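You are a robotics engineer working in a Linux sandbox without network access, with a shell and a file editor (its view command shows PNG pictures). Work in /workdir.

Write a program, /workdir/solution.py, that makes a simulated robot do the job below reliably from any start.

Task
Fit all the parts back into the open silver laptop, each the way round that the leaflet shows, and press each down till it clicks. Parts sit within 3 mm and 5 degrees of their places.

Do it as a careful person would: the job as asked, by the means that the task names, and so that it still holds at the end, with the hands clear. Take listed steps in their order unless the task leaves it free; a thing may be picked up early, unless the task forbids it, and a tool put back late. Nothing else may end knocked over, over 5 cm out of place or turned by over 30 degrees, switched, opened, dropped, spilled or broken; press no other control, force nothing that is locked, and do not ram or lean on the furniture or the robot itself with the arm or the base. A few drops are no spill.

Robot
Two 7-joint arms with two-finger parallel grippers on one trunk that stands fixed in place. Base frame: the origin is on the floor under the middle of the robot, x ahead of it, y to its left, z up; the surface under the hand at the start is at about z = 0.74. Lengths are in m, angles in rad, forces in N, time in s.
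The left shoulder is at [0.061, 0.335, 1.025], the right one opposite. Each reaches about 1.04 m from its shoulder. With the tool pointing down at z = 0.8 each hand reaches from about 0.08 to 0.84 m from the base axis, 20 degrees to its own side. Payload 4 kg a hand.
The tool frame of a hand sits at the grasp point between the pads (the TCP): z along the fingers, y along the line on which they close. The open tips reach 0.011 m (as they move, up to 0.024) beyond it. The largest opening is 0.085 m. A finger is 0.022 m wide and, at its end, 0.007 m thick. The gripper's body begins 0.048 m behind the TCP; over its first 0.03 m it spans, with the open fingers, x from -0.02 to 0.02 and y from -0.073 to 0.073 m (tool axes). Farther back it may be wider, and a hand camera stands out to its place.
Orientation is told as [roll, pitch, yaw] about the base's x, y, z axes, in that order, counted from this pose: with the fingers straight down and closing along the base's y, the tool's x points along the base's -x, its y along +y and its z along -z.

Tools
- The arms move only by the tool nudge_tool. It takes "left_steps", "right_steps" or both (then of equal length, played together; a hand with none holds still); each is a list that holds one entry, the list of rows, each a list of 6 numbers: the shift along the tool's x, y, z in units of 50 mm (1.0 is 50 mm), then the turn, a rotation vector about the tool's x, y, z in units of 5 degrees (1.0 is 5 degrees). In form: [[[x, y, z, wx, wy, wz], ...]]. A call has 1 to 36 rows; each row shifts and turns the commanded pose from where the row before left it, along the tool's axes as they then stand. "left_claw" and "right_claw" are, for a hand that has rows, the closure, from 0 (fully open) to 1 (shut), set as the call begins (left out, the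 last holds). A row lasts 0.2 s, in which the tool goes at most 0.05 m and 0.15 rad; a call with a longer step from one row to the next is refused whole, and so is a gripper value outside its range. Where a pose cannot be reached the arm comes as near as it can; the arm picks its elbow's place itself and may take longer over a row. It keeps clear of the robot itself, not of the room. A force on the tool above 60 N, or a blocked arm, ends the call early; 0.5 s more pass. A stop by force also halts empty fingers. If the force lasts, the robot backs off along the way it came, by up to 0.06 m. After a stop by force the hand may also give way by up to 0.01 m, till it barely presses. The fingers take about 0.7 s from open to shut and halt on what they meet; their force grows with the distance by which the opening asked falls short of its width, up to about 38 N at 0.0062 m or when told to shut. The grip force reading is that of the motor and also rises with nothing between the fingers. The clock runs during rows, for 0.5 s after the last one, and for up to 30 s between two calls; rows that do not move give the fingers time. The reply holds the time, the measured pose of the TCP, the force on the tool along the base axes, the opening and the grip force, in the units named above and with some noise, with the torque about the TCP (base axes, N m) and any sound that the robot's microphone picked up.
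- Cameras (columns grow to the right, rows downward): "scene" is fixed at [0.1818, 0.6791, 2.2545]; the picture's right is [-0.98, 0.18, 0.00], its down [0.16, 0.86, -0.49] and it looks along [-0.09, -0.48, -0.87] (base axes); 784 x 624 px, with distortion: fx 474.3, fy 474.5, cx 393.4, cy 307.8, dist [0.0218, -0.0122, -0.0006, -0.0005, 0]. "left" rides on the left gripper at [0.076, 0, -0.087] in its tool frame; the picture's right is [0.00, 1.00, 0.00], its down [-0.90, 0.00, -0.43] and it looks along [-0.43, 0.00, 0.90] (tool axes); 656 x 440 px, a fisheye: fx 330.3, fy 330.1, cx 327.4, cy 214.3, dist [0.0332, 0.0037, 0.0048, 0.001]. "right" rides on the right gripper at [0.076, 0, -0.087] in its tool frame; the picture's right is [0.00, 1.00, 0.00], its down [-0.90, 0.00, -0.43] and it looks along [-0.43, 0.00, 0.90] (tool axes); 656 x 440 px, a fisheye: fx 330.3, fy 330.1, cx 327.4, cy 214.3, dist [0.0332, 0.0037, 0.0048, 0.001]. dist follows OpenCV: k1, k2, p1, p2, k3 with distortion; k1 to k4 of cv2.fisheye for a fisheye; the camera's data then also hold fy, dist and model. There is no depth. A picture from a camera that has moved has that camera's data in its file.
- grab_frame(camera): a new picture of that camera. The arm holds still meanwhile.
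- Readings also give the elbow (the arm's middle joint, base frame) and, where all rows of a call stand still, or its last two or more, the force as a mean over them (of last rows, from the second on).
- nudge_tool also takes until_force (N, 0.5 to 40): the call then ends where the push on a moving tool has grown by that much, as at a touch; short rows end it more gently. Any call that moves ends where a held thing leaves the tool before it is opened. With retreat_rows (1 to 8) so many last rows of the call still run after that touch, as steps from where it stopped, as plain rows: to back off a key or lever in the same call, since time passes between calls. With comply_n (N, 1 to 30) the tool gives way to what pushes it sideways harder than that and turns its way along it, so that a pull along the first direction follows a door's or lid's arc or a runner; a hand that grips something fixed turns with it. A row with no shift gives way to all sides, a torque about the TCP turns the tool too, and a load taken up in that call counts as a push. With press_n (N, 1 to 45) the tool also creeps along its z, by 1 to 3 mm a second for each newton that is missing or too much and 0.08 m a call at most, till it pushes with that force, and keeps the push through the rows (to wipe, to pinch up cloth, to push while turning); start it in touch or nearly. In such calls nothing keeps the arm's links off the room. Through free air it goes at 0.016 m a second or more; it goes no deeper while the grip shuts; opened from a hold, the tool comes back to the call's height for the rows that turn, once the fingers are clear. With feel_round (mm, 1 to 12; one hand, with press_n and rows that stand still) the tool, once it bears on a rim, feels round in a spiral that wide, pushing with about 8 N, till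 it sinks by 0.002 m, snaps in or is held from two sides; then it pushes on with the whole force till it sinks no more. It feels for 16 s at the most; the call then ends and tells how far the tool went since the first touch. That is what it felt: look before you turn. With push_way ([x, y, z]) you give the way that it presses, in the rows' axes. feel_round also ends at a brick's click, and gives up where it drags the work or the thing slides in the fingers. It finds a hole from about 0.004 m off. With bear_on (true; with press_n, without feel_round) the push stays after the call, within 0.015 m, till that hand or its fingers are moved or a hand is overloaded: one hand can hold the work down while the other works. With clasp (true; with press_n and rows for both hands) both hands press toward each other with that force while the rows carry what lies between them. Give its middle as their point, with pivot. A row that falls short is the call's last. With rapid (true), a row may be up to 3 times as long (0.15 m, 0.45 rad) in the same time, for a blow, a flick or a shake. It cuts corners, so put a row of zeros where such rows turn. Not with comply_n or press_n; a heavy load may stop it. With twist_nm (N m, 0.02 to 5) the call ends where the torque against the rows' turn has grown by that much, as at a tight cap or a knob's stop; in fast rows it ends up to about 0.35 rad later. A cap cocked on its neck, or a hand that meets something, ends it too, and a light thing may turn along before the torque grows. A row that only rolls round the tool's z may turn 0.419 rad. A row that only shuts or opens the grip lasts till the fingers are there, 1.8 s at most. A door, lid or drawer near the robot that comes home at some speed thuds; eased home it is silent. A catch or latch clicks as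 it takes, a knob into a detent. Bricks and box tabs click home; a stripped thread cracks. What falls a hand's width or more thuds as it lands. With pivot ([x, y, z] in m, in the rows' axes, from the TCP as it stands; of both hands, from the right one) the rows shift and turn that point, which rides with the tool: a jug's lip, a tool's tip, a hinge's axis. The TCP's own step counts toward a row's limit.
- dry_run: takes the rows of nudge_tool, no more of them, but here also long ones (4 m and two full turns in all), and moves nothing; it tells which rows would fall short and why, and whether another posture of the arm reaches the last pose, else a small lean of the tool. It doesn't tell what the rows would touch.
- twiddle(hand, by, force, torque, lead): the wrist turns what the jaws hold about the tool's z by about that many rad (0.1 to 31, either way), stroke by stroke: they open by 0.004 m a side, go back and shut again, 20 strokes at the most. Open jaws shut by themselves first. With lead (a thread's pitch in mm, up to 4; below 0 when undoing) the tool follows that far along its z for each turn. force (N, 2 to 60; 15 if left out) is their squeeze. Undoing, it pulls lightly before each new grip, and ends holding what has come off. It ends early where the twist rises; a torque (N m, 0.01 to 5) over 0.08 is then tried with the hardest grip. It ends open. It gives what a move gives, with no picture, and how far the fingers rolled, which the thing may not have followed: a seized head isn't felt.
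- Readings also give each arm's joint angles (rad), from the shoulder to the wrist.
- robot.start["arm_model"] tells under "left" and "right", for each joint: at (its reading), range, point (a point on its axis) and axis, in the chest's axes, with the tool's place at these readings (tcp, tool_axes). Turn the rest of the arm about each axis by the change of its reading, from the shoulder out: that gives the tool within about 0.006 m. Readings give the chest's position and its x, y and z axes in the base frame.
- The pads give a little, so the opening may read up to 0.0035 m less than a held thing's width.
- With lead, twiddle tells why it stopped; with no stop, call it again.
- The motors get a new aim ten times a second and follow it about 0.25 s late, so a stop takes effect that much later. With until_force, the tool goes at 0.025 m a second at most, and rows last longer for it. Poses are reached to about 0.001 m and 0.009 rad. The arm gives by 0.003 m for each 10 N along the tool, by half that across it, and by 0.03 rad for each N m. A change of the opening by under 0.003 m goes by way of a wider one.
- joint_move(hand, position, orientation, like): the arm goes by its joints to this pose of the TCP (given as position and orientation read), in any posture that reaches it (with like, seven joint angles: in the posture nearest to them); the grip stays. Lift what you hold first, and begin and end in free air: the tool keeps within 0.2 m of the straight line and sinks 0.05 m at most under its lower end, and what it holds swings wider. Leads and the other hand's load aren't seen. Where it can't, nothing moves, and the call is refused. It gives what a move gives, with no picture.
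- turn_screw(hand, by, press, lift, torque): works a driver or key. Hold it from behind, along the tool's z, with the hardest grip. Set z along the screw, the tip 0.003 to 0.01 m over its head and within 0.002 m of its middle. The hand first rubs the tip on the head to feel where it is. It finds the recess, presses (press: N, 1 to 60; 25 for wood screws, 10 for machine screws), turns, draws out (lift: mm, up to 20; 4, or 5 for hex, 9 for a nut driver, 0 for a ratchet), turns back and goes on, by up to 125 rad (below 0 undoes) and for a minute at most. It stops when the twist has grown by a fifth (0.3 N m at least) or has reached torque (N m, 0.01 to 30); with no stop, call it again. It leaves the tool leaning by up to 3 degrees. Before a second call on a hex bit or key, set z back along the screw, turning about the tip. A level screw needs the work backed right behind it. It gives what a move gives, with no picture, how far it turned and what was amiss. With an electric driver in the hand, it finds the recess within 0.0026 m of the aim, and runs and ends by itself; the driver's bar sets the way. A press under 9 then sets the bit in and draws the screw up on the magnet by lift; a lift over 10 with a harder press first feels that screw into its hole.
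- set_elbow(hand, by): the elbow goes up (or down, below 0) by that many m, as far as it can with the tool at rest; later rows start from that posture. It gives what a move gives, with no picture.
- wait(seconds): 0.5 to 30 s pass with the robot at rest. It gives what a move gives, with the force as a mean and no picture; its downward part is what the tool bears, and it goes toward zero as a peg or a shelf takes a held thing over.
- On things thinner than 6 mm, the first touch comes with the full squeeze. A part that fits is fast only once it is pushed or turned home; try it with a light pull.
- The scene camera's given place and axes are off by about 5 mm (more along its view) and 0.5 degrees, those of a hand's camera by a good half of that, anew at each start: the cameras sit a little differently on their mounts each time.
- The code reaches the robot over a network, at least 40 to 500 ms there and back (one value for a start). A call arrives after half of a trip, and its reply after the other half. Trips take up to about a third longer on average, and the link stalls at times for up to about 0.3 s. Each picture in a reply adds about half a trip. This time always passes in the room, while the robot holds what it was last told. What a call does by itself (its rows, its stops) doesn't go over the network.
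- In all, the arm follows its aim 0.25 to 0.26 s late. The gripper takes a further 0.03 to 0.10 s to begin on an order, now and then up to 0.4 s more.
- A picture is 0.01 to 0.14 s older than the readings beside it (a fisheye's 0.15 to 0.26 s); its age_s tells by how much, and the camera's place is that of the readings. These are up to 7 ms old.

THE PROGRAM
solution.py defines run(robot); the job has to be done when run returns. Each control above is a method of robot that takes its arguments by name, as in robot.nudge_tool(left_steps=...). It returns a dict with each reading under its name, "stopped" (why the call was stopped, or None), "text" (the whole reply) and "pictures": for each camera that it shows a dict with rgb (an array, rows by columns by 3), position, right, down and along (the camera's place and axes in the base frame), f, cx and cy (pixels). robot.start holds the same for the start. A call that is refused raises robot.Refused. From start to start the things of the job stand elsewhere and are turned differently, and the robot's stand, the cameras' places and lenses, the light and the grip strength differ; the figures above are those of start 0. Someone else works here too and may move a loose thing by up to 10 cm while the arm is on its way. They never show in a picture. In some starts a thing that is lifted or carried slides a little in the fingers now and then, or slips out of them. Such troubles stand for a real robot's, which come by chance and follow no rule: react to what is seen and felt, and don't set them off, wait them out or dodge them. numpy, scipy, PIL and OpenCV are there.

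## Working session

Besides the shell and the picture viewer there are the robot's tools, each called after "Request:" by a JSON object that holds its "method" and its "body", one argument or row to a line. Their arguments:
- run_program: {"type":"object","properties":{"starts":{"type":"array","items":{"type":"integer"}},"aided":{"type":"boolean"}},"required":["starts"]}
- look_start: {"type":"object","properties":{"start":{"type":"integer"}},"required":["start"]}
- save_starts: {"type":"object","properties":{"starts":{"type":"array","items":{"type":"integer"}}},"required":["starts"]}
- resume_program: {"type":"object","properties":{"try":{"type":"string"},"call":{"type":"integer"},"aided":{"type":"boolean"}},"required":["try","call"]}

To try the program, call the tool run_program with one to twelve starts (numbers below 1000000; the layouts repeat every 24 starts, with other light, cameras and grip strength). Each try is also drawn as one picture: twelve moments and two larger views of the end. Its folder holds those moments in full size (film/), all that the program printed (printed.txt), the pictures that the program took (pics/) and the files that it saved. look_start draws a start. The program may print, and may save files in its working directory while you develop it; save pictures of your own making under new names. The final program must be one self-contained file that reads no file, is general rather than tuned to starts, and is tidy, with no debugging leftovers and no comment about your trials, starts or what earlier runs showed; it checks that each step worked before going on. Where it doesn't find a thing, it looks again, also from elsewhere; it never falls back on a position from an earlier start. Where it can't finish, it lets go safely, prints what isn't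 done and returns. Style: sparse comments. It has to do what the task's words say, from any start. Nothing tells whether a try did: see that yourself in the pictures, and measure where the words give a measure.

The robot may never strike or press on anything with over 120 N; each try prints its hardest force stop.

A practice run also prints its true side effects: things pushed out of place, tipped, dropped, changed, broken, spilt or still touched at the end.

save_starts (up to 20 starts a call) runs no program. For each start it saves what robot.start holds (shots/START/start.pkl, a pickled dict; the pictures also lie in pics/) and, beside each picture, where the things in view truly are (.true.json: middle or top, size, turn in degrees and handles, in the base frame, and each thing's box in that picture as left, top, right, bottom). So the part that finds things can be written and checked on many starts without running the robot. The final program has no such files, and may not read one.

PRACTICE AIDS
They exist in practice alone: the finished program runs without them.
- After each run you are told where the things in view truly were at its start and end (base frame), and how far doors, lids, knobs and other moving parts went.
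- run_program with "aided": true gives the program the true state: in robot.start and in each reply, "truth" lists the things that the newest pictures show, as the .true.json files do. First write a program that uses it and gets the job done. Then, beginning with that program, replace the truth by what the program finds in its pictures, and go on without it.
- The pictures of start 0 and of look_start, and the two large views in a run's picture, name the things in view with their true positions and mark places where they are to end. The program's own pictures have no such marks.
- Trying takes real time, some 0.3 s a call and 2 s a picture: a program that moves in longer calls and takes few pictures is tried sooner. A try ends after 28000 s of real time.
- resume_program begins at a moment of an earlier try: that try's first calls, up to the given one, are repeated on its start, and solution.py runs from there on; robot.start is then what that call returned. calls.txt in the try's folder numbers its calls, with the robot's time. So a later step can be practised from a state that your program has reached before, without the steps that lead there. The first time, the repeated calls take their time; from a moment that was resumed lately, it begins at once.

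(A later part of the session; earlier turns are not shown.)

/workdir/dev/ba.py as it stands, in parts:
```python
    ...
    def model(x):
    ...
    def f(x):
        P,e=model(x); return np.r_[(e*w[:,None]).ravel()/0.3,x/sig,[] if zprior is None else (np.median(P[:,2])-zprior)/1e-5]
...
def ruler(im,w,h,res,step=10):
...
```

```bash
cd /workdir; cat > dev/p0_head.py <<'E'
"""Refit the parts of the silver laptop, in the order and the way round that its leaflet shows."""
import itertools
from collections import namedtuple

import cv2
import numpy as np
from scipy import fft
from scipy.optimize import least_squares
from scipy.spatial.transform import Rotation

BENCH_Z = 0.74
MM = 0.001


# Geometry: poses are 4 x 4 matrices.

def pose(position=(0, 0, 0), yaw=0.0, lean=(0, 0)):
    out = np.eye(4)
    out[:3, :3] = (Rotation.from_rotvec([0, 0, yaw]) * Rotation.from_rotvec([*lean, 0])).as_matrix()
    out[:3, 3] = position
    return out


def apply(frame, points):
    return np.asarray(points) @ frame[:3, :3].T + frame[:3, 3]


def inv(frame):
    return np.linalg.inv(frame)


def shifted(frame, x=0.0, y=0.0, z=0.0):
    out = frame.copy()
    out[:3, 3] += (x, y, z)
    return out


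def yaw_of(frame):
    return np.arctan2(frame[1, 0] - frame[0, 1], frame[0, 0] + frame[1, 1])


def lean_of(frame):
    return Rotation.from_matrix((pose(yaw=-yaw_of(frame)) @ frame)[:3, :3]).as_rotvec()[:2]


def tilt_of(frame):
    return np.arccos(np.clip(frame[2, 2], -1, 1))


def wrap(angle, period=2 * np.pi):
    return (angle + period / 2) % period - period / 2


def apart(a, b):
    return np.linalg.norm(a[:2, 3] - b[:2, 3])


E
cat > dev/p1_shapes.py <<'E'
# Looks of things, in mm: flat faces drawn from the bottom up. A face's wall is the height of the
# side below its outline; faces with wall None give colour but no edges.

Face = namedtuple('Face', 'outline z colour wall', defaults=[0])


def box(x0, x1, y0, y1, radius=0):
    if not radius:
        return np.array([[x1, y1], [x0, y1], [x0, y0], [x1, y0]], float)
    corners = box(x0 + radius, x1 - radius, y0 + radius, y1 - radius)
    steps = np.linspace(0, 1, 4 if radius < 8 else 7)
    return np.array([corner + radius * np.array([np.cos(a), np.sin(a)])
                     for k, corner in enumerate(corners) for a in (k + steps) * np.pi / 2])


def disc(x, y, radius):
    return box(x - radius, x + radius, y - radius, y + radius, radius)


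class Model:
    def __init__(self, height, faces, piece=4.0):
        self.faces, self.height = faces, height * MM
        corners = np.vstack([face.outline for face in faces]) * MM
        self.low, self.high = corners.min(0), corners.max(0)
        self.radius = np.linalg.norm(corners, axis=1).max()
        self.top = max(face.z for face in faces) * MM
        self.corners = np.array(list(itertools.product(*zip(self.low, self.high), (0, self.top))))
        edges = np.array([edge for k in range(len(faces)) for edge in self._edges(k, piece)])
        self.middle, self.half, self.wall = edges[:, :3] * MM, edges[:, 3:6] * MM, edges[:, 6] * MM
        self.contrast, self.owner = edges[:, 7:10], edges[:, 10].astype(int)

    def _face_at(self, point):
        inside = [k for k, face in enumerate(self.faces)
                  if cv2.pointPolygonTest(face.outline.astype(np.float32), tuple(point), False) > 0]
        return max(inside, default=-1)

    def _edges(self, k, piece):
        face = self.faces[k]
        if face.wall is None:
            return
        for a, b in zip(face.outline, np.roll(face.outline, -1, 0)):
            length = np.linalg.norm(b - a)
            count = int(np.ceil(length / piece - 0.1))
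            for i in range(count):
                middle = a + (b - a) * (i + 0.5) / count
                normal = np.array([b[1] - a[1], a[0] - b[0]]) / length
                beyond = self._face_at(middle + 0.6 * normal)
                if self._face_at(middle - 0.6 * normal) != k or beyond > k:
                    continue
                contrast = np.subtract(face.colour, self.faces[beyond].colour) * (beyond >= 0)
                contrast = contrast / max(np.linalg.norm(contrast), 1)
                yield [*middle, face.z, *(b - a) / count / 2, 0, face.wall, *contrast, k]

    def draw(self, yaw, scale, ground):
        """Top view with scale metres per pixel and its weights, with a rim of ground if given."""
        rim, fine = 0.003 + 0.04 * self.radius, 3
        half = int((self.radius + rim) / scale) + 1
        size = (2 * half + 1) * fine
        image = np.full((size, size, 3), ground or self.faces[0].colour, np.uint8)
        weight = np.zeros((size, size), np.uint8)
        turn = np.array([[np.cos(yaw), np.sin(yaw)], [-np.sin(yaw), np.cos(yaw)]])
        for face in self.faces:
            points = [np.round(face.outline @ turn * MM * fine / scale + (size - 1) / 2).astype(np.int32)]
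            cv2.fillPoly(image, points, face.colour)
            cv2.fillPoly(weight, points, 255)
            if ground:
                cv2.polylines(weight, points, True, 255, int(2 * rim * fine / scale))
        image, weight = (cv2.resize(a, (2 * half + 1,) * 2, interpolation=cv2.INTER_AREA)
                         for a in (image, weight))
        return image.astype(np.float32), weight.astype(np.float32) / 255


E
cat > dev/p2_models.py <<'E'
MAT, PINK = (125, 146, 128), (190, 145, 155)
WHITE, STEEL, GREY = (225, 222, 215), (160, 158, 155), (88, 88, 90)
DARK, BLACK = (62, 61, 58), (40, 39, 38)
GREEN, BLUE, OLIVE = (62, 112, 68), (50, 90, 150), (100, 108, 60)
YELLOW, GOLD, COPPER, ORANGE = (225, 190, 60), (205, 170, 85), (195, 125, 75), (225, 125, 60)

LAPTOP = Model(13, [
    Face(box(-170, 170, -118, 118), 10, GREY, None),
    Face(box(-86, 86, 60, 98), 10.5, DARK),
    Face(box(-150, -114, 79, 93), 10.5, DARK),
    Face(box(114, 150, 79, 93), 10.5, DARK),
    Face(box(-136, -88, -100, -52), 10.5, DARK),
    Face(box(-162, -150, -102, -48), 14, BLACK, 4),
    Face(box(141, 159, 4, 36), 12.5, DARK, 2.5),
    Face(box(136, 158, -84, -28), 12.5, DARK, 2.5),
    Face(box(36, 124, -24, 40), 10.3, STEEL),
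    Face(box(45, 115, -15, 31), 11, DARK),
    Face(box(26, 128, -109, -29), 10.3, STEEL),
    Face(box(-50, 27, -109, -99), 10.3, STEEL, None),
    Face(box(37, 56, -73, -51), 13, DARK, 2.5),
    Face(np.array([[24, 48], [-163.5, 48], [-163.5, -38], [-76, -38], [-76, -95], [24, -95]]), 14, GREEN, 1),
    Face(box(-145, -103, 35, 45), 14, WHITE),
    Face(box(-168, -150, 17.5, 32), 20, STEEL, None),
    Face(box(-68, -8, 15, 37), 17, WHITE, 3),
    Face(box(-62, -14, 42, 46), 17, WHITE, None),
    Face(box(-43, -17, -31, -5), 15, OLIVE, None),
    Face(box(19, 35, -10, 26), 15, BLACK, None),
    Face(box(35, 38.5, -8, 24), 14.5, GOLD),
    Face(box(19, 27.5, -76, -48), 15, BLACK, None),
    Face(box(-81, -51, -113, -99), 16, STEEL, None),
    Face(box(131, 161, -113, -99), 16, STEEL, None),
    *[Face(disc(x, y, 3.3), 14, GOLD) for x, y in ((-158, 42), (-86, 42), (18, 42), (-70, -89), (18, -89))],
    *[Face(disc(x, y, 2), 15.5, GOLD) for x, y in
      ((-160, 108), (-100, 108), (100, 108), (160, 108), (-160, 58), (160, 54))],
], piece=7)
FAN = Model(10.5, [
    Face(box(-28, 28, -28, 28, 3), 10.5, STEEL),
    Face(box(-28, -22.4, -24, 24), 10.8, YELLOW),
    Face(disc(0, 0, 21), 10.5, (55, 55, 55)),
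    Face(box(-7, 7, -4, 4), 10.8, (190, 188, 182)),
])
PIPE = Model(6, [
    Face(box(-75.5, -59.5, -51, 4), 5, (150, 95, 55), None),
    Face(box(41.5, 75.5, 17, 51), 4.5, (210, 150, 85), 4.5),
    Face(np.array([[41.5, 38], [-39, 38], [-52, 37], [-62, 33.8], [-69, 28], [-71.5, 20], [-71.5, 4],
                   [-63.5, 4], [-63.5, 19], [-62, 23.5], [-58, 26.7], [-50.5, 29], [-39, 30], [41.5, 30]]),
         7.5, COPPER, 3),
    Face(box(40, 73, 30, 38), 7.5, COPPER, None),
    Face(box(-71.5, -63.5, -51, 5), 7.5, COPPER, None),
], piece=6)
RAM = Model(3, [
    Face(box(-34, 34, -15, 15), 3, GREEN, 3),
    Face(box(-32.5, 32.5, 11.7, 15), 3, GOLD),
    Face(box(3, 30, -9.5, 3.5), 4, (195, 193, 188)),
    Face(box(-29, -18, -10, 4), 4, DARK),
    Face(box(-14, -3, -10, 4), 4, DARK),
    Face(box(-15, 15, 5, 10), 4, DARK),
])
CELL = Model(5.5, [
    Face(disc(0, 0, 10), 5.3, YELLOW, 5.3),
    Face(disc(0, 0, 6), 5.5, STEEL),
])
WIFI = Model(3.5, [
    Face(box(-13.5, 13.5, -15, 15), 3, GREEN, 3),
    Face(box(-13.5, -11, -13, 13), 3, GOLD, None),
    Face(box(-10, 10, -10, 12), 4, WHITE),
    Face(box(-7.5, 7.5, -3, 9), 4, (175, 175, 172), None),
    Face(disc(1, -12.7, 1.3), 3.5, GOLD, None),
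    Face(disc(7, -12.7, 1.3), 3.5, GOLD, None),
], piece=3)
CHARGER = Model(4, [
    Face(box(-13, 13, -20, 20), 3, GREEN, 3),
    Face(box(-11, -6.5, -5, 5), 4.5, WHITE),
    Face(box(-3, 13, -6.5, 6.5), 11.5, YELLOW, 8.5),
], piece=3)
PORTS = Model(4, [
    Face(box(-15, 15, -32, 32), 3, BLUE, 3),
    Face(box(-12.5, -7.5, -9, 9), 4.5, WHITE),
    Face(box(-2, 15, 3.7, 18.3), 8, STEEL, 5),
    Face(box(-2, 15, -18.3, -3.7), 8, STEEL, 5),
])
DISK = Model(7.5, [
    Face(box(-39, 39, -27, 27), 7.5, STEEL, 7.5),
])
SPEAKER = Model(9.5, [
    Face(box(-22, 22, -11, 11), 9, (52, 50, 48), 9),
    Face(box(-14.2, 14.2, -8.8, 8.8, 5.5), 9.6, (180, 178, 170)),
    Face(box(-11.4, 11.4, -6, 6, 4), 9.6, (52, 50, 48)),
    Face(disc(-18, 0, 2.7), 9.6, (105, 135, 195)),
    Face(disc(18, 0, 2.7), 9.6, (105, 135, 195)),
])
BATTERY = Model(10.5, [
    Face(box(-90, 90, -23, 23), 10.4, (58, 56, 54), 10.4),
    Face(box(-80, -54, -23, -12), 10.8, (200, 195, 185), 5),
    Face(box(44, 77, -14.5, 2.3), 10.5, (175, 175, 175)),
    Face(box(-35, 75, 8, 14), 10.5, (85, 84, 80), None),
], piece=6)


E
cat > dev/p3_vision.py <<'E'
# Vision. A hand's frame has its origin at the TCP and is level when the fingers point down.

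TOOL = np.diag([-1.0, 1, -1, 1])
LENS = TOOL @ np.array([[0, -0.9027, -0.4303, 0.0763], [1, 0, 0, 0], [0, -0.4303, 0.9027, -0.0869], [0, 0, 0, 1]])
TONES = np.array([[1 / 3, 1 / 3, 1 / 3], [1.2, -1.2, 0], [0.45, 0.45, -0.9]], np.float32)


def tip_depth(opening):
    """How far the finger tips reach beyond the TCP; they swing on links."""
    return np.sqrt(0.0572 ** 2 - (opening / 2 - 0.0054) ** 2) - 0.0328


def nudged(frame, change):
    return frame @ pose(change[:3], change[5], change[3:5])


class View:
    """A picture from a hand camera. The array mount holds that camera's mounting error."""

    def __init__(self, picture, hand, opening, mount):
        self.hand, self.mount = hand, mount
        self.focal = np.array([picture['f'], picture.get('fy', picture['f'])])
        self.centre = np.array([picture['cx'], picture['cy']])
        self.dist = np.array(picture['dist'][:4])
        self.image = picture['rgb'].astype(np.float32)
        self.free = np.zeros(self.image.shape[:2], np.uint8)
        self.free[3:-45, 3:-3] = 1
        pad, tip = opening / 2, tip_depth(opening)
        finger = [(pad - 0.001, 0.001), (pad + 0.008, 0.001), (pad + 0.017, -0.02),
                  (pad + 0.02, -0.04), (pad - 0.001, -0.04)]
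        links = [(pad, -0.042), (pad + 0.036, -0.042), (0.075, -0.09), (0.003, -0.085)]
        for side, (half, profile) in itertools.product((1, -1), ((0.012, finger), (0.02, links))):
            points = [(x, side * y, -tip - z) for x in (-half, half) for y, z in profile]
            self.free = self.without([apply(hand, points)])

    @property
    def lens(self):
        return nudged(self.hand @ LENS, self.mount)

    def project(self, points):
        local = apply(inv(self.lens), points)
        off_axis = np.hypot(local[..., 0], local[..., 1]) + 1e-12
        angle = np.arctan2(off_axis, local[..., 2])
        bent = angle * np.polyval([*self.dist[::-1], 1], angle ** 2)
        return local[..., :2] * (bent / off_axis)[..., None] * self.focal + self.centre

    def without(self, bodies):
        """Mask of the pixels that neither the fingers nor these convex bodies cover."""
        free = self.free.copy()
        for body in bodies:
            between = (body[:, None] + body[None]).reshape(-1, 3) / 2
            hull = cv2.convexHull(np.clip(self.project(between), -2000, 2000).astype(np.int32))
            cv2.fillConvexPoly(free, hull, 0)
            cv2.polylines(free, [hull], True, 0, 5)
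        return free


def sample(image, pixels, how=cv2.INTER_LINEAR):
    return cv2.remap(image, np.clip(pixels, -9999, 9999).astype(np.float32), None, how)


def top_view(views, centre, reach, scale):
    """Stitch the views on the level plane through centre; columns run along x, rows along y."""
    xs, ys = (c + np.arange(-int(r / scale), int(r / scale) + 1) * scale for c, r in zip(centre, reach))
    points = np.stack([*np.meshgrid(xs, ys), np.full((len(ys), len(xs)), centre[2])], -1)
    image, best = np.zeros(points.shape, np.float32), np.zeros(points.shape[:2])
    for view in views:
        pixels, offset = view.project(points), points - view.lens[:3, 3]
        height = abs(offset[0, 0, 2])
        merit = sample(view.free, pixels, cv2.INTER_NEAREST) * height / np.linalg.norm(offset, axis=-1) ** 3
        soft = cv2.GaussianBlur(view.image, (0, 0), max(0.3, 0.35 * scale * view.focal[0] / height))
        image = np.where((merit > best)[..., None], sample(soft, pixels), image)
        best = np.maximum(best, merit)
    return points, image, (best > 0).astype(np.float32)


def match(views, model, centre, reach, scale, yaws, ground, count=1, shown=0.6):
    """The best (likeness, pose) pairs for a level model whose foot is within reach of centre."""
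    margin = 1.04 * model.radius + 0.003 + 2 * scale
    points, image, valid = top_view(views, np.add(centre, (0, 0, model.height)), np.add(reach, margin), scale)
    tones = image @ TONES.T * valid[..., None]
    shape = [fft.next_fast_len(n, True) for n in valid.shape]
    seen = fft.rfft2(np.array([*tones.transpose(2, 0, 1), (tones ** 2).sum(-1), valid]), shape)
    best = turned = None
    for yaw in yaws:
        drawn, weight = model.draw(yaw, scale, ground)
        drawn = cv2.GaussianBlur(drawn, (0, 0), 0.6) @ TONES.T
        layers = np.array([*drawn.transpose(2, 0, 1), (drawn ** 2).sum(-1), np.ones_like(weight)])
        want = fft.rfft2(layers * weight, shape).conj()
        size = len(weight)
        sums = fft.irfft2(np.array([(seen[:3] * want[:3]).sum(0), seen[0] * want[4], seen[4] * want[0],
                                    seen[3] * want[4], seen[4] * want[3], seen[4] * want[4]]), shape)
        sums = sums[:, :valid.shape[0] - size + 1, :valid.shape[1] - size + 1]
        share = sums[5] / weight.sum()
        both, a, b, aa, bb = sums[:5] / np.maximum(sums[5], 1)
        spread_a, spread_b = np.maximum(aa - a * a, 1), np.maximum(bb - b * b, 1)
        score = (both - a * b) / (0.7 * np.sqrt(spread_a * spread_b) + 0.15 * (spread_a + spread_b))
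        score = np.where(share > shown, score - 0.1 * (1 - share), -1)
        if best is None:
            best, turned = np.full(score.shape, -2.0), np.zeros(score.shape)
        turned[score > best] = yaw
        best = np.maximum(best, score)
    found = []
    for _ in range(count):
        row, column = np.unravel_index(best.argmax(), best.shape)
        x, y, _ = points[row + size // 2, column + size // 2]
        found.append((best[row, column], pose((x, y, centre[2]), turned[row, column])))
        cv2.circle(best, (int(column), int(row)), int(0.02 / scale), -2, -1)
    return found


def find_edges(view, model, place, span, hidden):
    """Model points, the pixels of their edges within span pixels, the normals there, and weights."""
    outward = np.cross(model.half, (0, 0, 1))
    facing = ((apply(inv(place), view.lens[:3, 3]) - model.middle) * outward).sum(1) > 0
    points = model.middle - np.outer(model.wall * facing, (0, 0, 1))
    pixels = view.project(apply(place, points))
    along = (view.project(apply(place, points + model.half)) - view.project(apply(place, points - model.half))) / 2
    normal = along[:, ::-1] * (-1, 1) / (np.linalg.norm(along, axis=1, keepdims=True) + 1e-9)
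    steps = np.arange(-span - 1, span + 1.1, 0.5)
    lines = pixels[:, None] + normal[:, None] * steps[:, None]
    profile = np.mean([sample(view.image, lines + along[:, None] * t, cv2.INTER_CUBIC)
                       for t in np.linspace(-0.8, 0.8, 7)], 0)
    slope = cv2.GaussianBlur(profile[:, :-2] - profile[:, 2:], (5, 1), 1.0)
    strength = np.where(model.contrast.any(1)[:, None], (slope * model.contrast[:, None]).sum(-1),
                        np.linalg.norm(slope, axis=-1))
    before, here, after = strength[:, :-2], strength[:, 1:-1], strength[:, 2:]
    peaks = (here > before) & (here >= after) & (here > 2.5)
    merit = peaks * np.sqrt(np.abs(here)) * np.exp(-(steps[2:-2] / span) ** 2)
    pick = (np.arange(len(points)), merit.argmax(1))
    bend = np.minimum(before[pick] + after[pick] - 2 * here[pick], -1e-6)
    offset = steps[2:-2][pick[1]] + np.clip(0.25 * (before[pick] - after[pick]) / bend, -0.5, 0.5)
    ends = pixels[:, None] + along[:, None] * np.array([[-0.8], [0], [0.8]])
    visible = sample(view.without(hidden), ends, cv2.INTER_NEAREST).all(1)
    weight = peaks[pick] * np.sqrt(np.clip(here[pick] / 20, 0, 1) * np.clip(np.linalg.norm(along, axis=1) / 4, 0, 1))
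    weight *= np.where(model.wall * facing > 0, 0.5, 1)
    return points[visible], (pixels + normal * offset[:, None])[visible], normal[visible], weight[visible]


Fit = namedtuple('Fit', 'place support count')


def fit(views, model, place, slack, hidden=(), mount=None, spans=(6, 4, 2.5)):
    """Fit a pose to the edges in the views. Slack is its leeway: x, y, z in mm, then turns in degrees.

    If given, the camera's mounting error is fitted too, in place.
    """
    leeway = np.r_[np.multiply(slack[:3], MM), np.radians(slack[3:])]
    mount_leeway = np.array([0.004] * 3 + [0.006] * 3)
    state = np.zeros(6) if mount is None else np.r_[np.zeros(6), mount / mount_leeway]

    def misses(state):
        if mount is not None:
            mount[:] = state[6:] * mount_leeway
        moved = nudged(place, state[:6] * leeway)
        return np.concatenate([((view.project(apply(moved, points)) - pixels) * normal).sum(1)
                               for view, (points, pixels, normal, _) in zip(views, edges)])

    for span in spans:
        edges = [find_edges(view, model, nudged(place, state[:6] * leeway), span, hidden) for view in views]
        weight = np.concatenate([edge[3] for edge in edges])
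        for width in (span, span / 3, span / 5):
            trust = weight / np.sqrt(1 + (misses(state) / width) ** 2)
            state = least_squares(lambda s: np.r_[misses(s) * trust, s], state, max_nfev=3, method='trf',
                                  x_scale=100).x
    close = (np.abs(misses(state)) < 1.2) & (weight > 0)
    return Fit(nudged(place, state[:6] * leeway), close.sum() / max(len(close), 1), close.sum())


E
cat > dev/lib.py <<'E'
import glob,os,pickle,json
exec(''.join(open(f).read() for f in sorted(glob.glob('/workdir/dev/p[0-9]_*.py'))))
np.set_printoptions(precision=2,suppress=True,linewidth=160)
def save(n,rgb): cv2.imwrite('/workdir/pics/'+n,np.ascontiguousarray(np.clip(rgb,0,255).astype(np.uint8)[...,::-1]))
def campose(pic):
    T=np.eye(4); T[:3,:3]=Rotation.from_matrix(np.array([pic['right'],pic['down'],pic['along']]).T).as_matrix(); T[:3,3]=pic['position']; return T@inv(LENS)
def oldview(s,mount):
    p,R=s['pose']; A=np.eye(4); A[:3,:3]=R; A[:3,3]=p; H=(A@TOOL+campose(s['pic']))/2
    H[:3,:3]=Rotation.from_matrix(H[:3,:3]).as_matrix()
    return View(s['pic'],H,s['opening'],mount)
def show(T): return np.r_[T[:3,3]*1e3,np.degrees(lean_of(T)),np.degrees(yaw_of(T))]
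def overlay(view,model,place,size=320,hidden=(),pad=1.25,lines=True):
    r=max(model.high-model.low)/2*pad; xs=np.linspace(-r,r,size)
    G=np.stack([*np.meshgrid(xs,-xs),np.full((size,size),model.height)],-1)
    im=np.ascontiguousarray((255*(np.clip(sample(view.image,view.project(apply(place,G)),cv2.INTER_CUBIC),0,255)/255)**0.8).astype(np.uint8))
    if not lines: return im
    C=apply(inv(place),view.lens[:3,3])
    P,px,n,w=find_edges(view,model,place,2.5,hidden)
    e=np.abs(((view.project(apply(place,P))-px)*n).sum(1))
    Q=C+(P-C)*((model.height-C[2])/(P[:,2]-C[2]))[:,None]
    for q,ee,ww in zip(Q,e,w):
        cv2.circle(im,(int(round((q[0]+r)/2/r*(size-1)*16)),int(round((r-q[1])/2/r*(size-1)*16))),16,(0,255,255) if ww>0 and ee<1.2 else (255,0,0),-1,cv2.LINE_AA,4)
    return im
def tile(ims,n):
    ims=list(ims)+[ims[0]*0]*(-len(ims)%n); return np.vstack([np.hstack(ims[i:i+n]) for i in range(0,len(ims),n)])
def truth(s):
    th={}
    for c in ['scene','left','right']:
        for t in json.load(open(f'/workdir/shots/{s%24}/pics/000_{c}.true.json'))['things']:
            th[(t['name'],tuple(t['centre']))]=t
    return list(th.values())
E
cat > t.py <<'E'
import sys,time; sys.path.insert(0,'dev')
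from lib import *
import ba
S=pickle.load(open('runs/005_start7/shots.pkl','rb')); m7=pickle.load(open('dev/cal7.pkl','rb'))
V=[oldview(s,m7) for s in S]
t=time.time(); f=fit(V[:8],LAPTOP,pose((0.478,-0.028,0.74),np.radians(12)),(5,5,3,1,1,3)); print(show(f.place),f[1:],time.time()-t)
m=np.zeros(6); W=[oldview(s,m) for s in S[:8]]
t=time.time(); f=fit(W,LAPTOP,pose((0.478,-0.028,0.74),np.radians(12)),(5,5,3,.01,.01,3),mount=m,spans=(12,8,4,2.5)); print(show(f.place),f[1:],time.time()-t,m*1e3,m7*1e3)
D=[v for v,s in zip(V,S) if s['tag']=='disk']
ims=[ba.ruler(overlay(v,DISK,pose((0.57,-0.23,0.74),np.radians(-16)),500,pad=100/78,lines=False),0.1,0.1,0.0002)[:420] for v in D[:3]]
save('a.png',tile(ims,3))
E
python3 t.py
```

```text
[477.82 -27.7  740.16   0.05  -0.21  11.74] (np.float64(0.8883338230972672), np.int64(3023)) 0.22347712516784668
[477.88 -27.69 740.31  -0.    -0.01  12.02] (np.float64(0.8738579428234601), np.int64(2965)) 0.479123592376709 [ 1.75  1.17 -0.26  2.83 -2.91  0.38] [ 2.09  1.13 -0.09  2.59 -5.46  4.5 ]
```

View /workdir/pics/a.png

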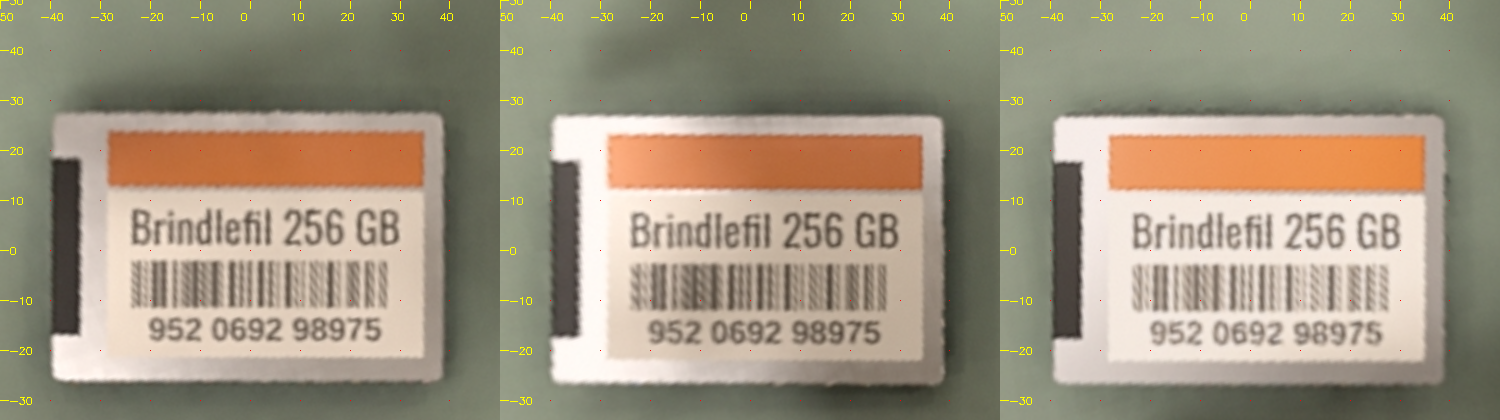

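```bash
cd /workdir; python3 - <<'E'
s=open('dev/p2_models.py').read()
s=s.replace("""    Face(box(-39, 39, -27, 27), 7.5, STEEL, 7.5),
""","""    Face(box(-39, 39, -27, 27), 7.5, (180, 178, 175)),
    Face(box(-28, 35, -22, 22), 7.7, WHITE, None),
    Face(box(-24, 29, -18, 7), 7.7, (185, 182, 175), None),
    Face(box(-28, 35, 12, 23), 7.7, ORANGE),
    Face(box(-39, -33.6, -17.5, 17.5), 7.7, DARK),
""")
open('dev/p2_models.py','w').write(s)
E
cat > dev/refine.py <<'E'
from lib import *
import copy
def facefit(model,sets,name=''):
    for k,face in enumerate(model.faces):
        sel=model.owner==k
        if not sel.any(): continue
        sub=copy.copy(model)
        for a in('middle','half','wall','contrast'): setattr(sub,a,getattr(model,a)[sel])
        lo,hi=face.outline.min(0)*MM,face.outline.max(0)*MM
        def warp(P,x):
            t=(P[:,:2]-lo)/(hi-lo); Q=P.copy(); Q[:,:2]+=((1-t)*x[[0,2]]+t*x[[1,3]])*MM
            top=np.abs(P[:,2]-face.z*MM)<1e-6; Q[:,2]+=np.where(top,x[4],x[5])*MM; return Q
        E=[(v,T,find_edges(v,sub,T,4,())) for vs,T in sets for v in vs]
        def f(x): return np.r_[np.concatenate([((v.project(apply(T,warp(P,x)))-px)*n).sum(1)*w for v,T,(P,px,n,w) in E]),x*0.3]
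        r=least_squares(f,np.zeros(6),loss='cauchy',f_scale=0.4); x=r.x
        cols=[]
        pts=np.array([[a,b,face.z] for a in np.linspace(lo[0],hi[0],14)[1:-1]*1e3 for b in np.linspace(lo[1],hi[1],14)[1:-1]*1e3 if model._face_at((a,b))==k])*MM
        for v,T,_ in E:
            px=v.project(apply(T,pts))[None]; ok=sample(v.free,px,0)[0]>0
            if ok.sum()>3: cols.append(sample(v.image,px)[0][ok].mean(0))
        print(name,k,np.array([lo[0],hi[0],lo[1],hi[1]])*1e3+x[:4],'z %.2f'%(face.z+x[4]),'bot %.2f'%(face.z-face.wall+x[5]) if face.wall else '','res %.2f'%np.median(np.abs(r.fun[r.fun!=0])),np.median(cols,0).astype(int))
E
cat > t.py <<'E'
import sys,time; sys.path.insert(0,'dev')
from refine import *
S7=pickle.load(open('runs/005_start7/shots.pkl','rb')); S20=pickle.load(open('runs/004_start20/shots.pkl','rb'))
m7=np.zeros(6); m20={'left':np.zeros(6),'right':np.zeros(6)}
V7=[oldview(s,m7) for s in S7]; V20=[oldview(s,m20[s['hand']]) for s in S20]
sp=(14,8,4,2.5); r=np.radians
a=fit(V7[:8],LAPTOP,pose((0.478,-0.028,0.74),r(12)),(5,5,.01,.01,.01,3),mount=m7,spans=sp)
b=fit(V20[12:31],LAPTOP,pose((0.503,0.036,0.74),r(-83)),(5,5,.01,.01,.01,3),mount=m20['left'],spans=sp)
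c=fit(V20[55:60],LAPTOP,b.place,(5,5,.01,.01,.01,.01),mount=m20['right'],spans=sp)
for f in(a,b,c): print(show(f.place),f[1:])
print(m7*1e3,m20['left']*1e3,m20['right']*1e3)
facefit(LAPTOP,[(V7[:8],a.place),(V20[12:31]+V20[55:60],b.place)],'lap')
pickle.dump((m7,m20,a.place,b.place),open('dev/mounts.pkl','wb'))
def T(s,nm,k=0):
    t=sorted([t for t in truth(s) if t['name']==nm],key=lambda t:t['centre'])[k]; return pose((*t['centre'][:2],t['foot_top_z'][0]),r(t['yaw']))
R7=[v for v,s in zip(V7,S7) if s['tag']=='rest']; R20=V20[43:55]; D7=[v for v,s in zip(V7,S7) if s['tag']=='disk']
for nm,M,sets in[('blower fan',FAN,[(20,V20[31:37])]),('laptop speaker',SPEAKER,[(20,V20[31:37])]),('copper heat pipe',PIPE,[(20,V20[37:43])]),('flat battery',BATTERY,[(20,V20[37:43])]),('slim disk',DISK,[(7,D7)])]+[(n,M,[(7,R7),(20,R20)]) for n,M in(('laptop ram board',RAM),('yellow clock cell',CELL),('wifi module',WIFI),('charging board',CHARGER),('blue port board',PORTS))]:
    ss=[]
    for s,vs in sets:
        f=fit(vs,M,T(s,nm),(3,3,.01,.01,.01,3)); print('>',nm,show(inv(T(s,nm))@f.place),'%.2f'%f.support); ss.append((vs,f.place))
    facefit(M,ss,'   ')
E
python3 t.py
```

```text
[477.89 -27.69 740.     0.    -0.01  12.03] (np.float64(0.8762157382847038), np.int64(2973))
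[502.8   35.72 740.    -0.01  -0.01 -82.86] (np.float64(0.8594004561746498), np.int64(5275))
[502.7   35.87 740.    -0.01  -0.02 -82.86] (np.float64(0.843268242548818), np.int64(1641))
[ 1.74  0.98  0.    2.41 -2.79  0.14] [-0.28  1.5  -5.04 -0.82  0.87  0.73] [0.61 2.52 3.76 2.49 3.15 0.46]
lap 1 [-86.14  86.09  59.87  98.11] z 10.52  res 0.18 [53 50 45]
lap 2 [-150.32 -113.67   78.79   93.07] z 10.41  res 0.18 [63 62 53]
lap 3 [113.7  150.33  78.98  93.12] z 10.24  res 0.20 [55 56 49]
lap 4 [-136.35  -87.79 -100.27  -51.82] z 10.20  res 0.19 [73 71 66]
lap 5 [-162.04 -150.04 -101.97  -48.02] z 14.32 bot 10.51 res 0.08 [45 43 40]
lap 6 [139.97 158.19   4.03  36.35] z 13.21 bot 10.53 res 0.10 [63 60 55]
lap 7 [135.85 158.16 -83.91 -27.61] z 13.28 bot 10.64 res 0.10 [65 63 58]
lap 8 [ 35.87 124.13 -23.99  40.14] z 10.22  res 0.18 [141 135 123]
lap 9 [ 44.58 115.51 -15.    31.14] z 10.93  res 0.19 [66 63 56]
lap 10 [  25.89  128.09 -109.97  -29.87] z 10.24  res 0.21 [147 137 131]
lap 12 [ 36.61  55.48 -72.88 -50.94] z 14.39 bot 10.48 res 0.14 [72 65 58]
lap 13 [-163.78   24.27  -95.03   48.19] z 13.44 bot 12.12 res 0.24 [102 120  99]
lap 14 [-145.13 -102.89   34.84   45.19] z 13.64  res 0.16 [188 185 177]
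lap 16 [-67.79  -8.23  15.    37.01] z 16.81 bot 16.66 res 0.14 [225 221 204]
lap 20 [35.   37.9  -7.86 24.06] z 13.96  res 0.23 [179 149  81]
lap 24 [-161.6  -154.36   38.44   45.51] z 13.77  res 0.11 [141 116  83]
lap 25 [-89.57 -82.43  38.52  45.55] z 13.69  res 0.10 [143 119  87]
lap 26 [14.43 21.58 38.53 45.6 ] z 13.66  res 0.12 [135 109  78]
lap 27 [-73.5  -66.38 -92.58 -85.35] z 13.63  res 0.11 [156 137  98]
lap 28 [ 14.44  21.6  -92.52 -85.28] z 13.60  res 0.12 [152 117  81]
lap 29 [-162.32 -157.91  105.93  109.91] z 14.83  res 0.09 [111 100  65]
lap 30 [-102.03  -97.94  105.89  109.98] z 15.00  res 0.10 [109  95  63]
lap 31 [ 97.84 101.97 106.05 110.04] z 14.97  res 0.09 [111  95  59]
lap 32 [157.98 162.16 106.13 109.98] z 14.72  res 0.09 [94 89 59]
lap 33 [-162.31 -157.68   55.92   59.94] z 15.03  res 0.09 [123 111  74]
lap 34 [157.7  162.22  52.09  56.03] z 14.92  res 0.10 [103  86  57]
> blower fan [ 0.81  0.    0.    0.   -0.   -0.05] 0.79
    0 [-28.16  27.78 -27.91  28.22] z 11.00  res 0.18 [126 125 122]
    1 [-28.18 -22.71 -23.72  24.16] z 11.42  res 0.20 [184 147  47]
    2 [-20.17  21.62 -20.73  21.09] z 11.15  res 0.18 [35 35 34]
    3 [-6.32  7.78 -3.48  3.76] z 10.77  res 0.16 [177 174 166]
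> laptop speaker [ 0.16 -0.27  0.   -0.   -0.    0.31] 0.92
    0 [-21.96  21.94 -10.9   11.05] z 9.50 bot 1.00 res 0.11 [51 51 50]
    1 [-14.31  14.34  -8.61   8.69] z 10.28  res 0.29 [139 135 124]
    2 [-11.44  11.41  -5.91   5.99] z 10.39  res 0.12 [37 36 34]
    3 [-20.62 -15.32  -2.62   2.68] z 10.51  res 0.09 [ 79 105 154]
    4 [15.28 20.59 -2.63  2.66] z 10.51  res 0.09 [ 74 100 150]
> copper heat pipe [ 0.15 -0.26 -0.   -0.   -0.    0.44] 0.66
    1 [41.88 75.06 17.27 50.69] z 5.13 bot 0.23 res 0.13 [220 155  87]
    2 [-71.15  41.55   7.25  37.62] z 7.65 bot 6.83 res 0.22 [148  94  54]
> flat battery [-0.38 -0.11 -0.   -0.   -0.    0.38] 0.83
    0 [-89.75  89.86 -22.91  22.93] z 10.15 bot 1.14 res 0.12 [41 39 35]
    1 [-79.87 -54.55 -22.94 -12.  ] z 11.02 bot 6.22 res 0.13 [150 141 124]
    2 [ 43.95  76.33 -14.65   1.81] z 11.33  res 0.15 [153 153 152]
> slim disk [-0.25  0.23  0.    0.    0.    0.18] 0.95
    0 [-38.76  38.84 -26.57  26.63] z 8.27  res 0.14 [197 183 174]
    3 [-27.84  34.87  11.9   22.92] z 8.54  res 0.12 [209 114  57]
    4 [-39.08 -33.3  -17.54  17.57] z 8.37  res 0.12 [57 50 45]
> laptop ram board [ 0.03 -0.55 -0.01 -0.   -0.    0.58] 0.74
> laptop ram board [ 0.21  0.28 -0.01 -0.   -0.    0.24] 0.66
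    0 [-33.62  33.82 -14.98  15.09] z 2.28 bot 1.54 res 0.20 [ 94 115  83]
    1 [-32.05  32.    11.58  15.07] z 2.37  res 0.23 [211 185  90]
    2 [ 3.01 29.24 -9.56  2.8 ] z 3.63  res 0.22 [202 199 191]
    3 [-29.57 -18.17 -10.74   3.81] z 2.73  res 0.27 [87 92 85]
    4 [-14.59  -3.06 -10.74   3.74] z 2.76  res 0.24 [86 88 82]
    5 [-14.92  15.17   4.52   9.71] z 2.82  res 0.31 [72 75 69]
> yellow clock cell [-0.29 -0.32  0.    0.    0.   -0.1 ] 0.91
> yellow clock cell [0.64 0.22 0.   0.   0.   0.04] 0.90
    0 [-10.26  10.22 -10.27  10.18] z 5.13 bot 0.34 res 0.26 [217 166  53]
    1 [-6.15  6.2  -6.17  6.17] z 5.50  res 0.17 [163 142 115]
> wifi module [-0.24  0.   -0.   -0.    0.    0.47] 0.71
> wifi module [ 0.08 -0.1  -0.   -0.    0.    0.17] 0.78
    0 [-13.52  13.45 -14.86  15.35] z 0.86 bot 0.72 res 0.22 [103 111  83]
    2 [-10.16  10.26 -10.08  12.65] z 3.94  res 0.30 [242 243 230]
> charging board [-0.67 -0.29 -0.   -0.    0.    0.8 ] 0.62
> charging board [-0.58  0.17 -0.    0.    0.    0.17] 0.56
    0 [-12.29  13.5  -19.86  20.02] z 1.18 bot -0.22 res 0.20 [61 70 35]
    1 [-10.67  -6.37  -5.12   5.14] z 3.90  res 0.28 [152 146 127]
    2 [-3.44 13.11 -6.53  6.55] z 11.29 bot 1.71 res 0.16 [163 117  31]
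> blue port board [ 0.23  0.17 -0.   -0.   -0.    0.45] 0.60
> blue port board [ 0.13 -0.48 -0.    0.    0.    0.37] 0.58
    0 [-14.84  15.12 -31.97  31.84] z 1.14 bot 0.63 res 0.19 [58 72 99]
    1 [-12.56  -7.31  -9.22   8.93] z 3.31  res 0.28 [202 191 173]
    2 [-1.84 15.04  3.84 17.89] z 8.18 bot 1.83 res 0.35 [122 112  95]
    3 [ -1.81  15.01 -18.06  -3.98] z 8.24 bot 1.39 res 0.30 [120 116  97]
```

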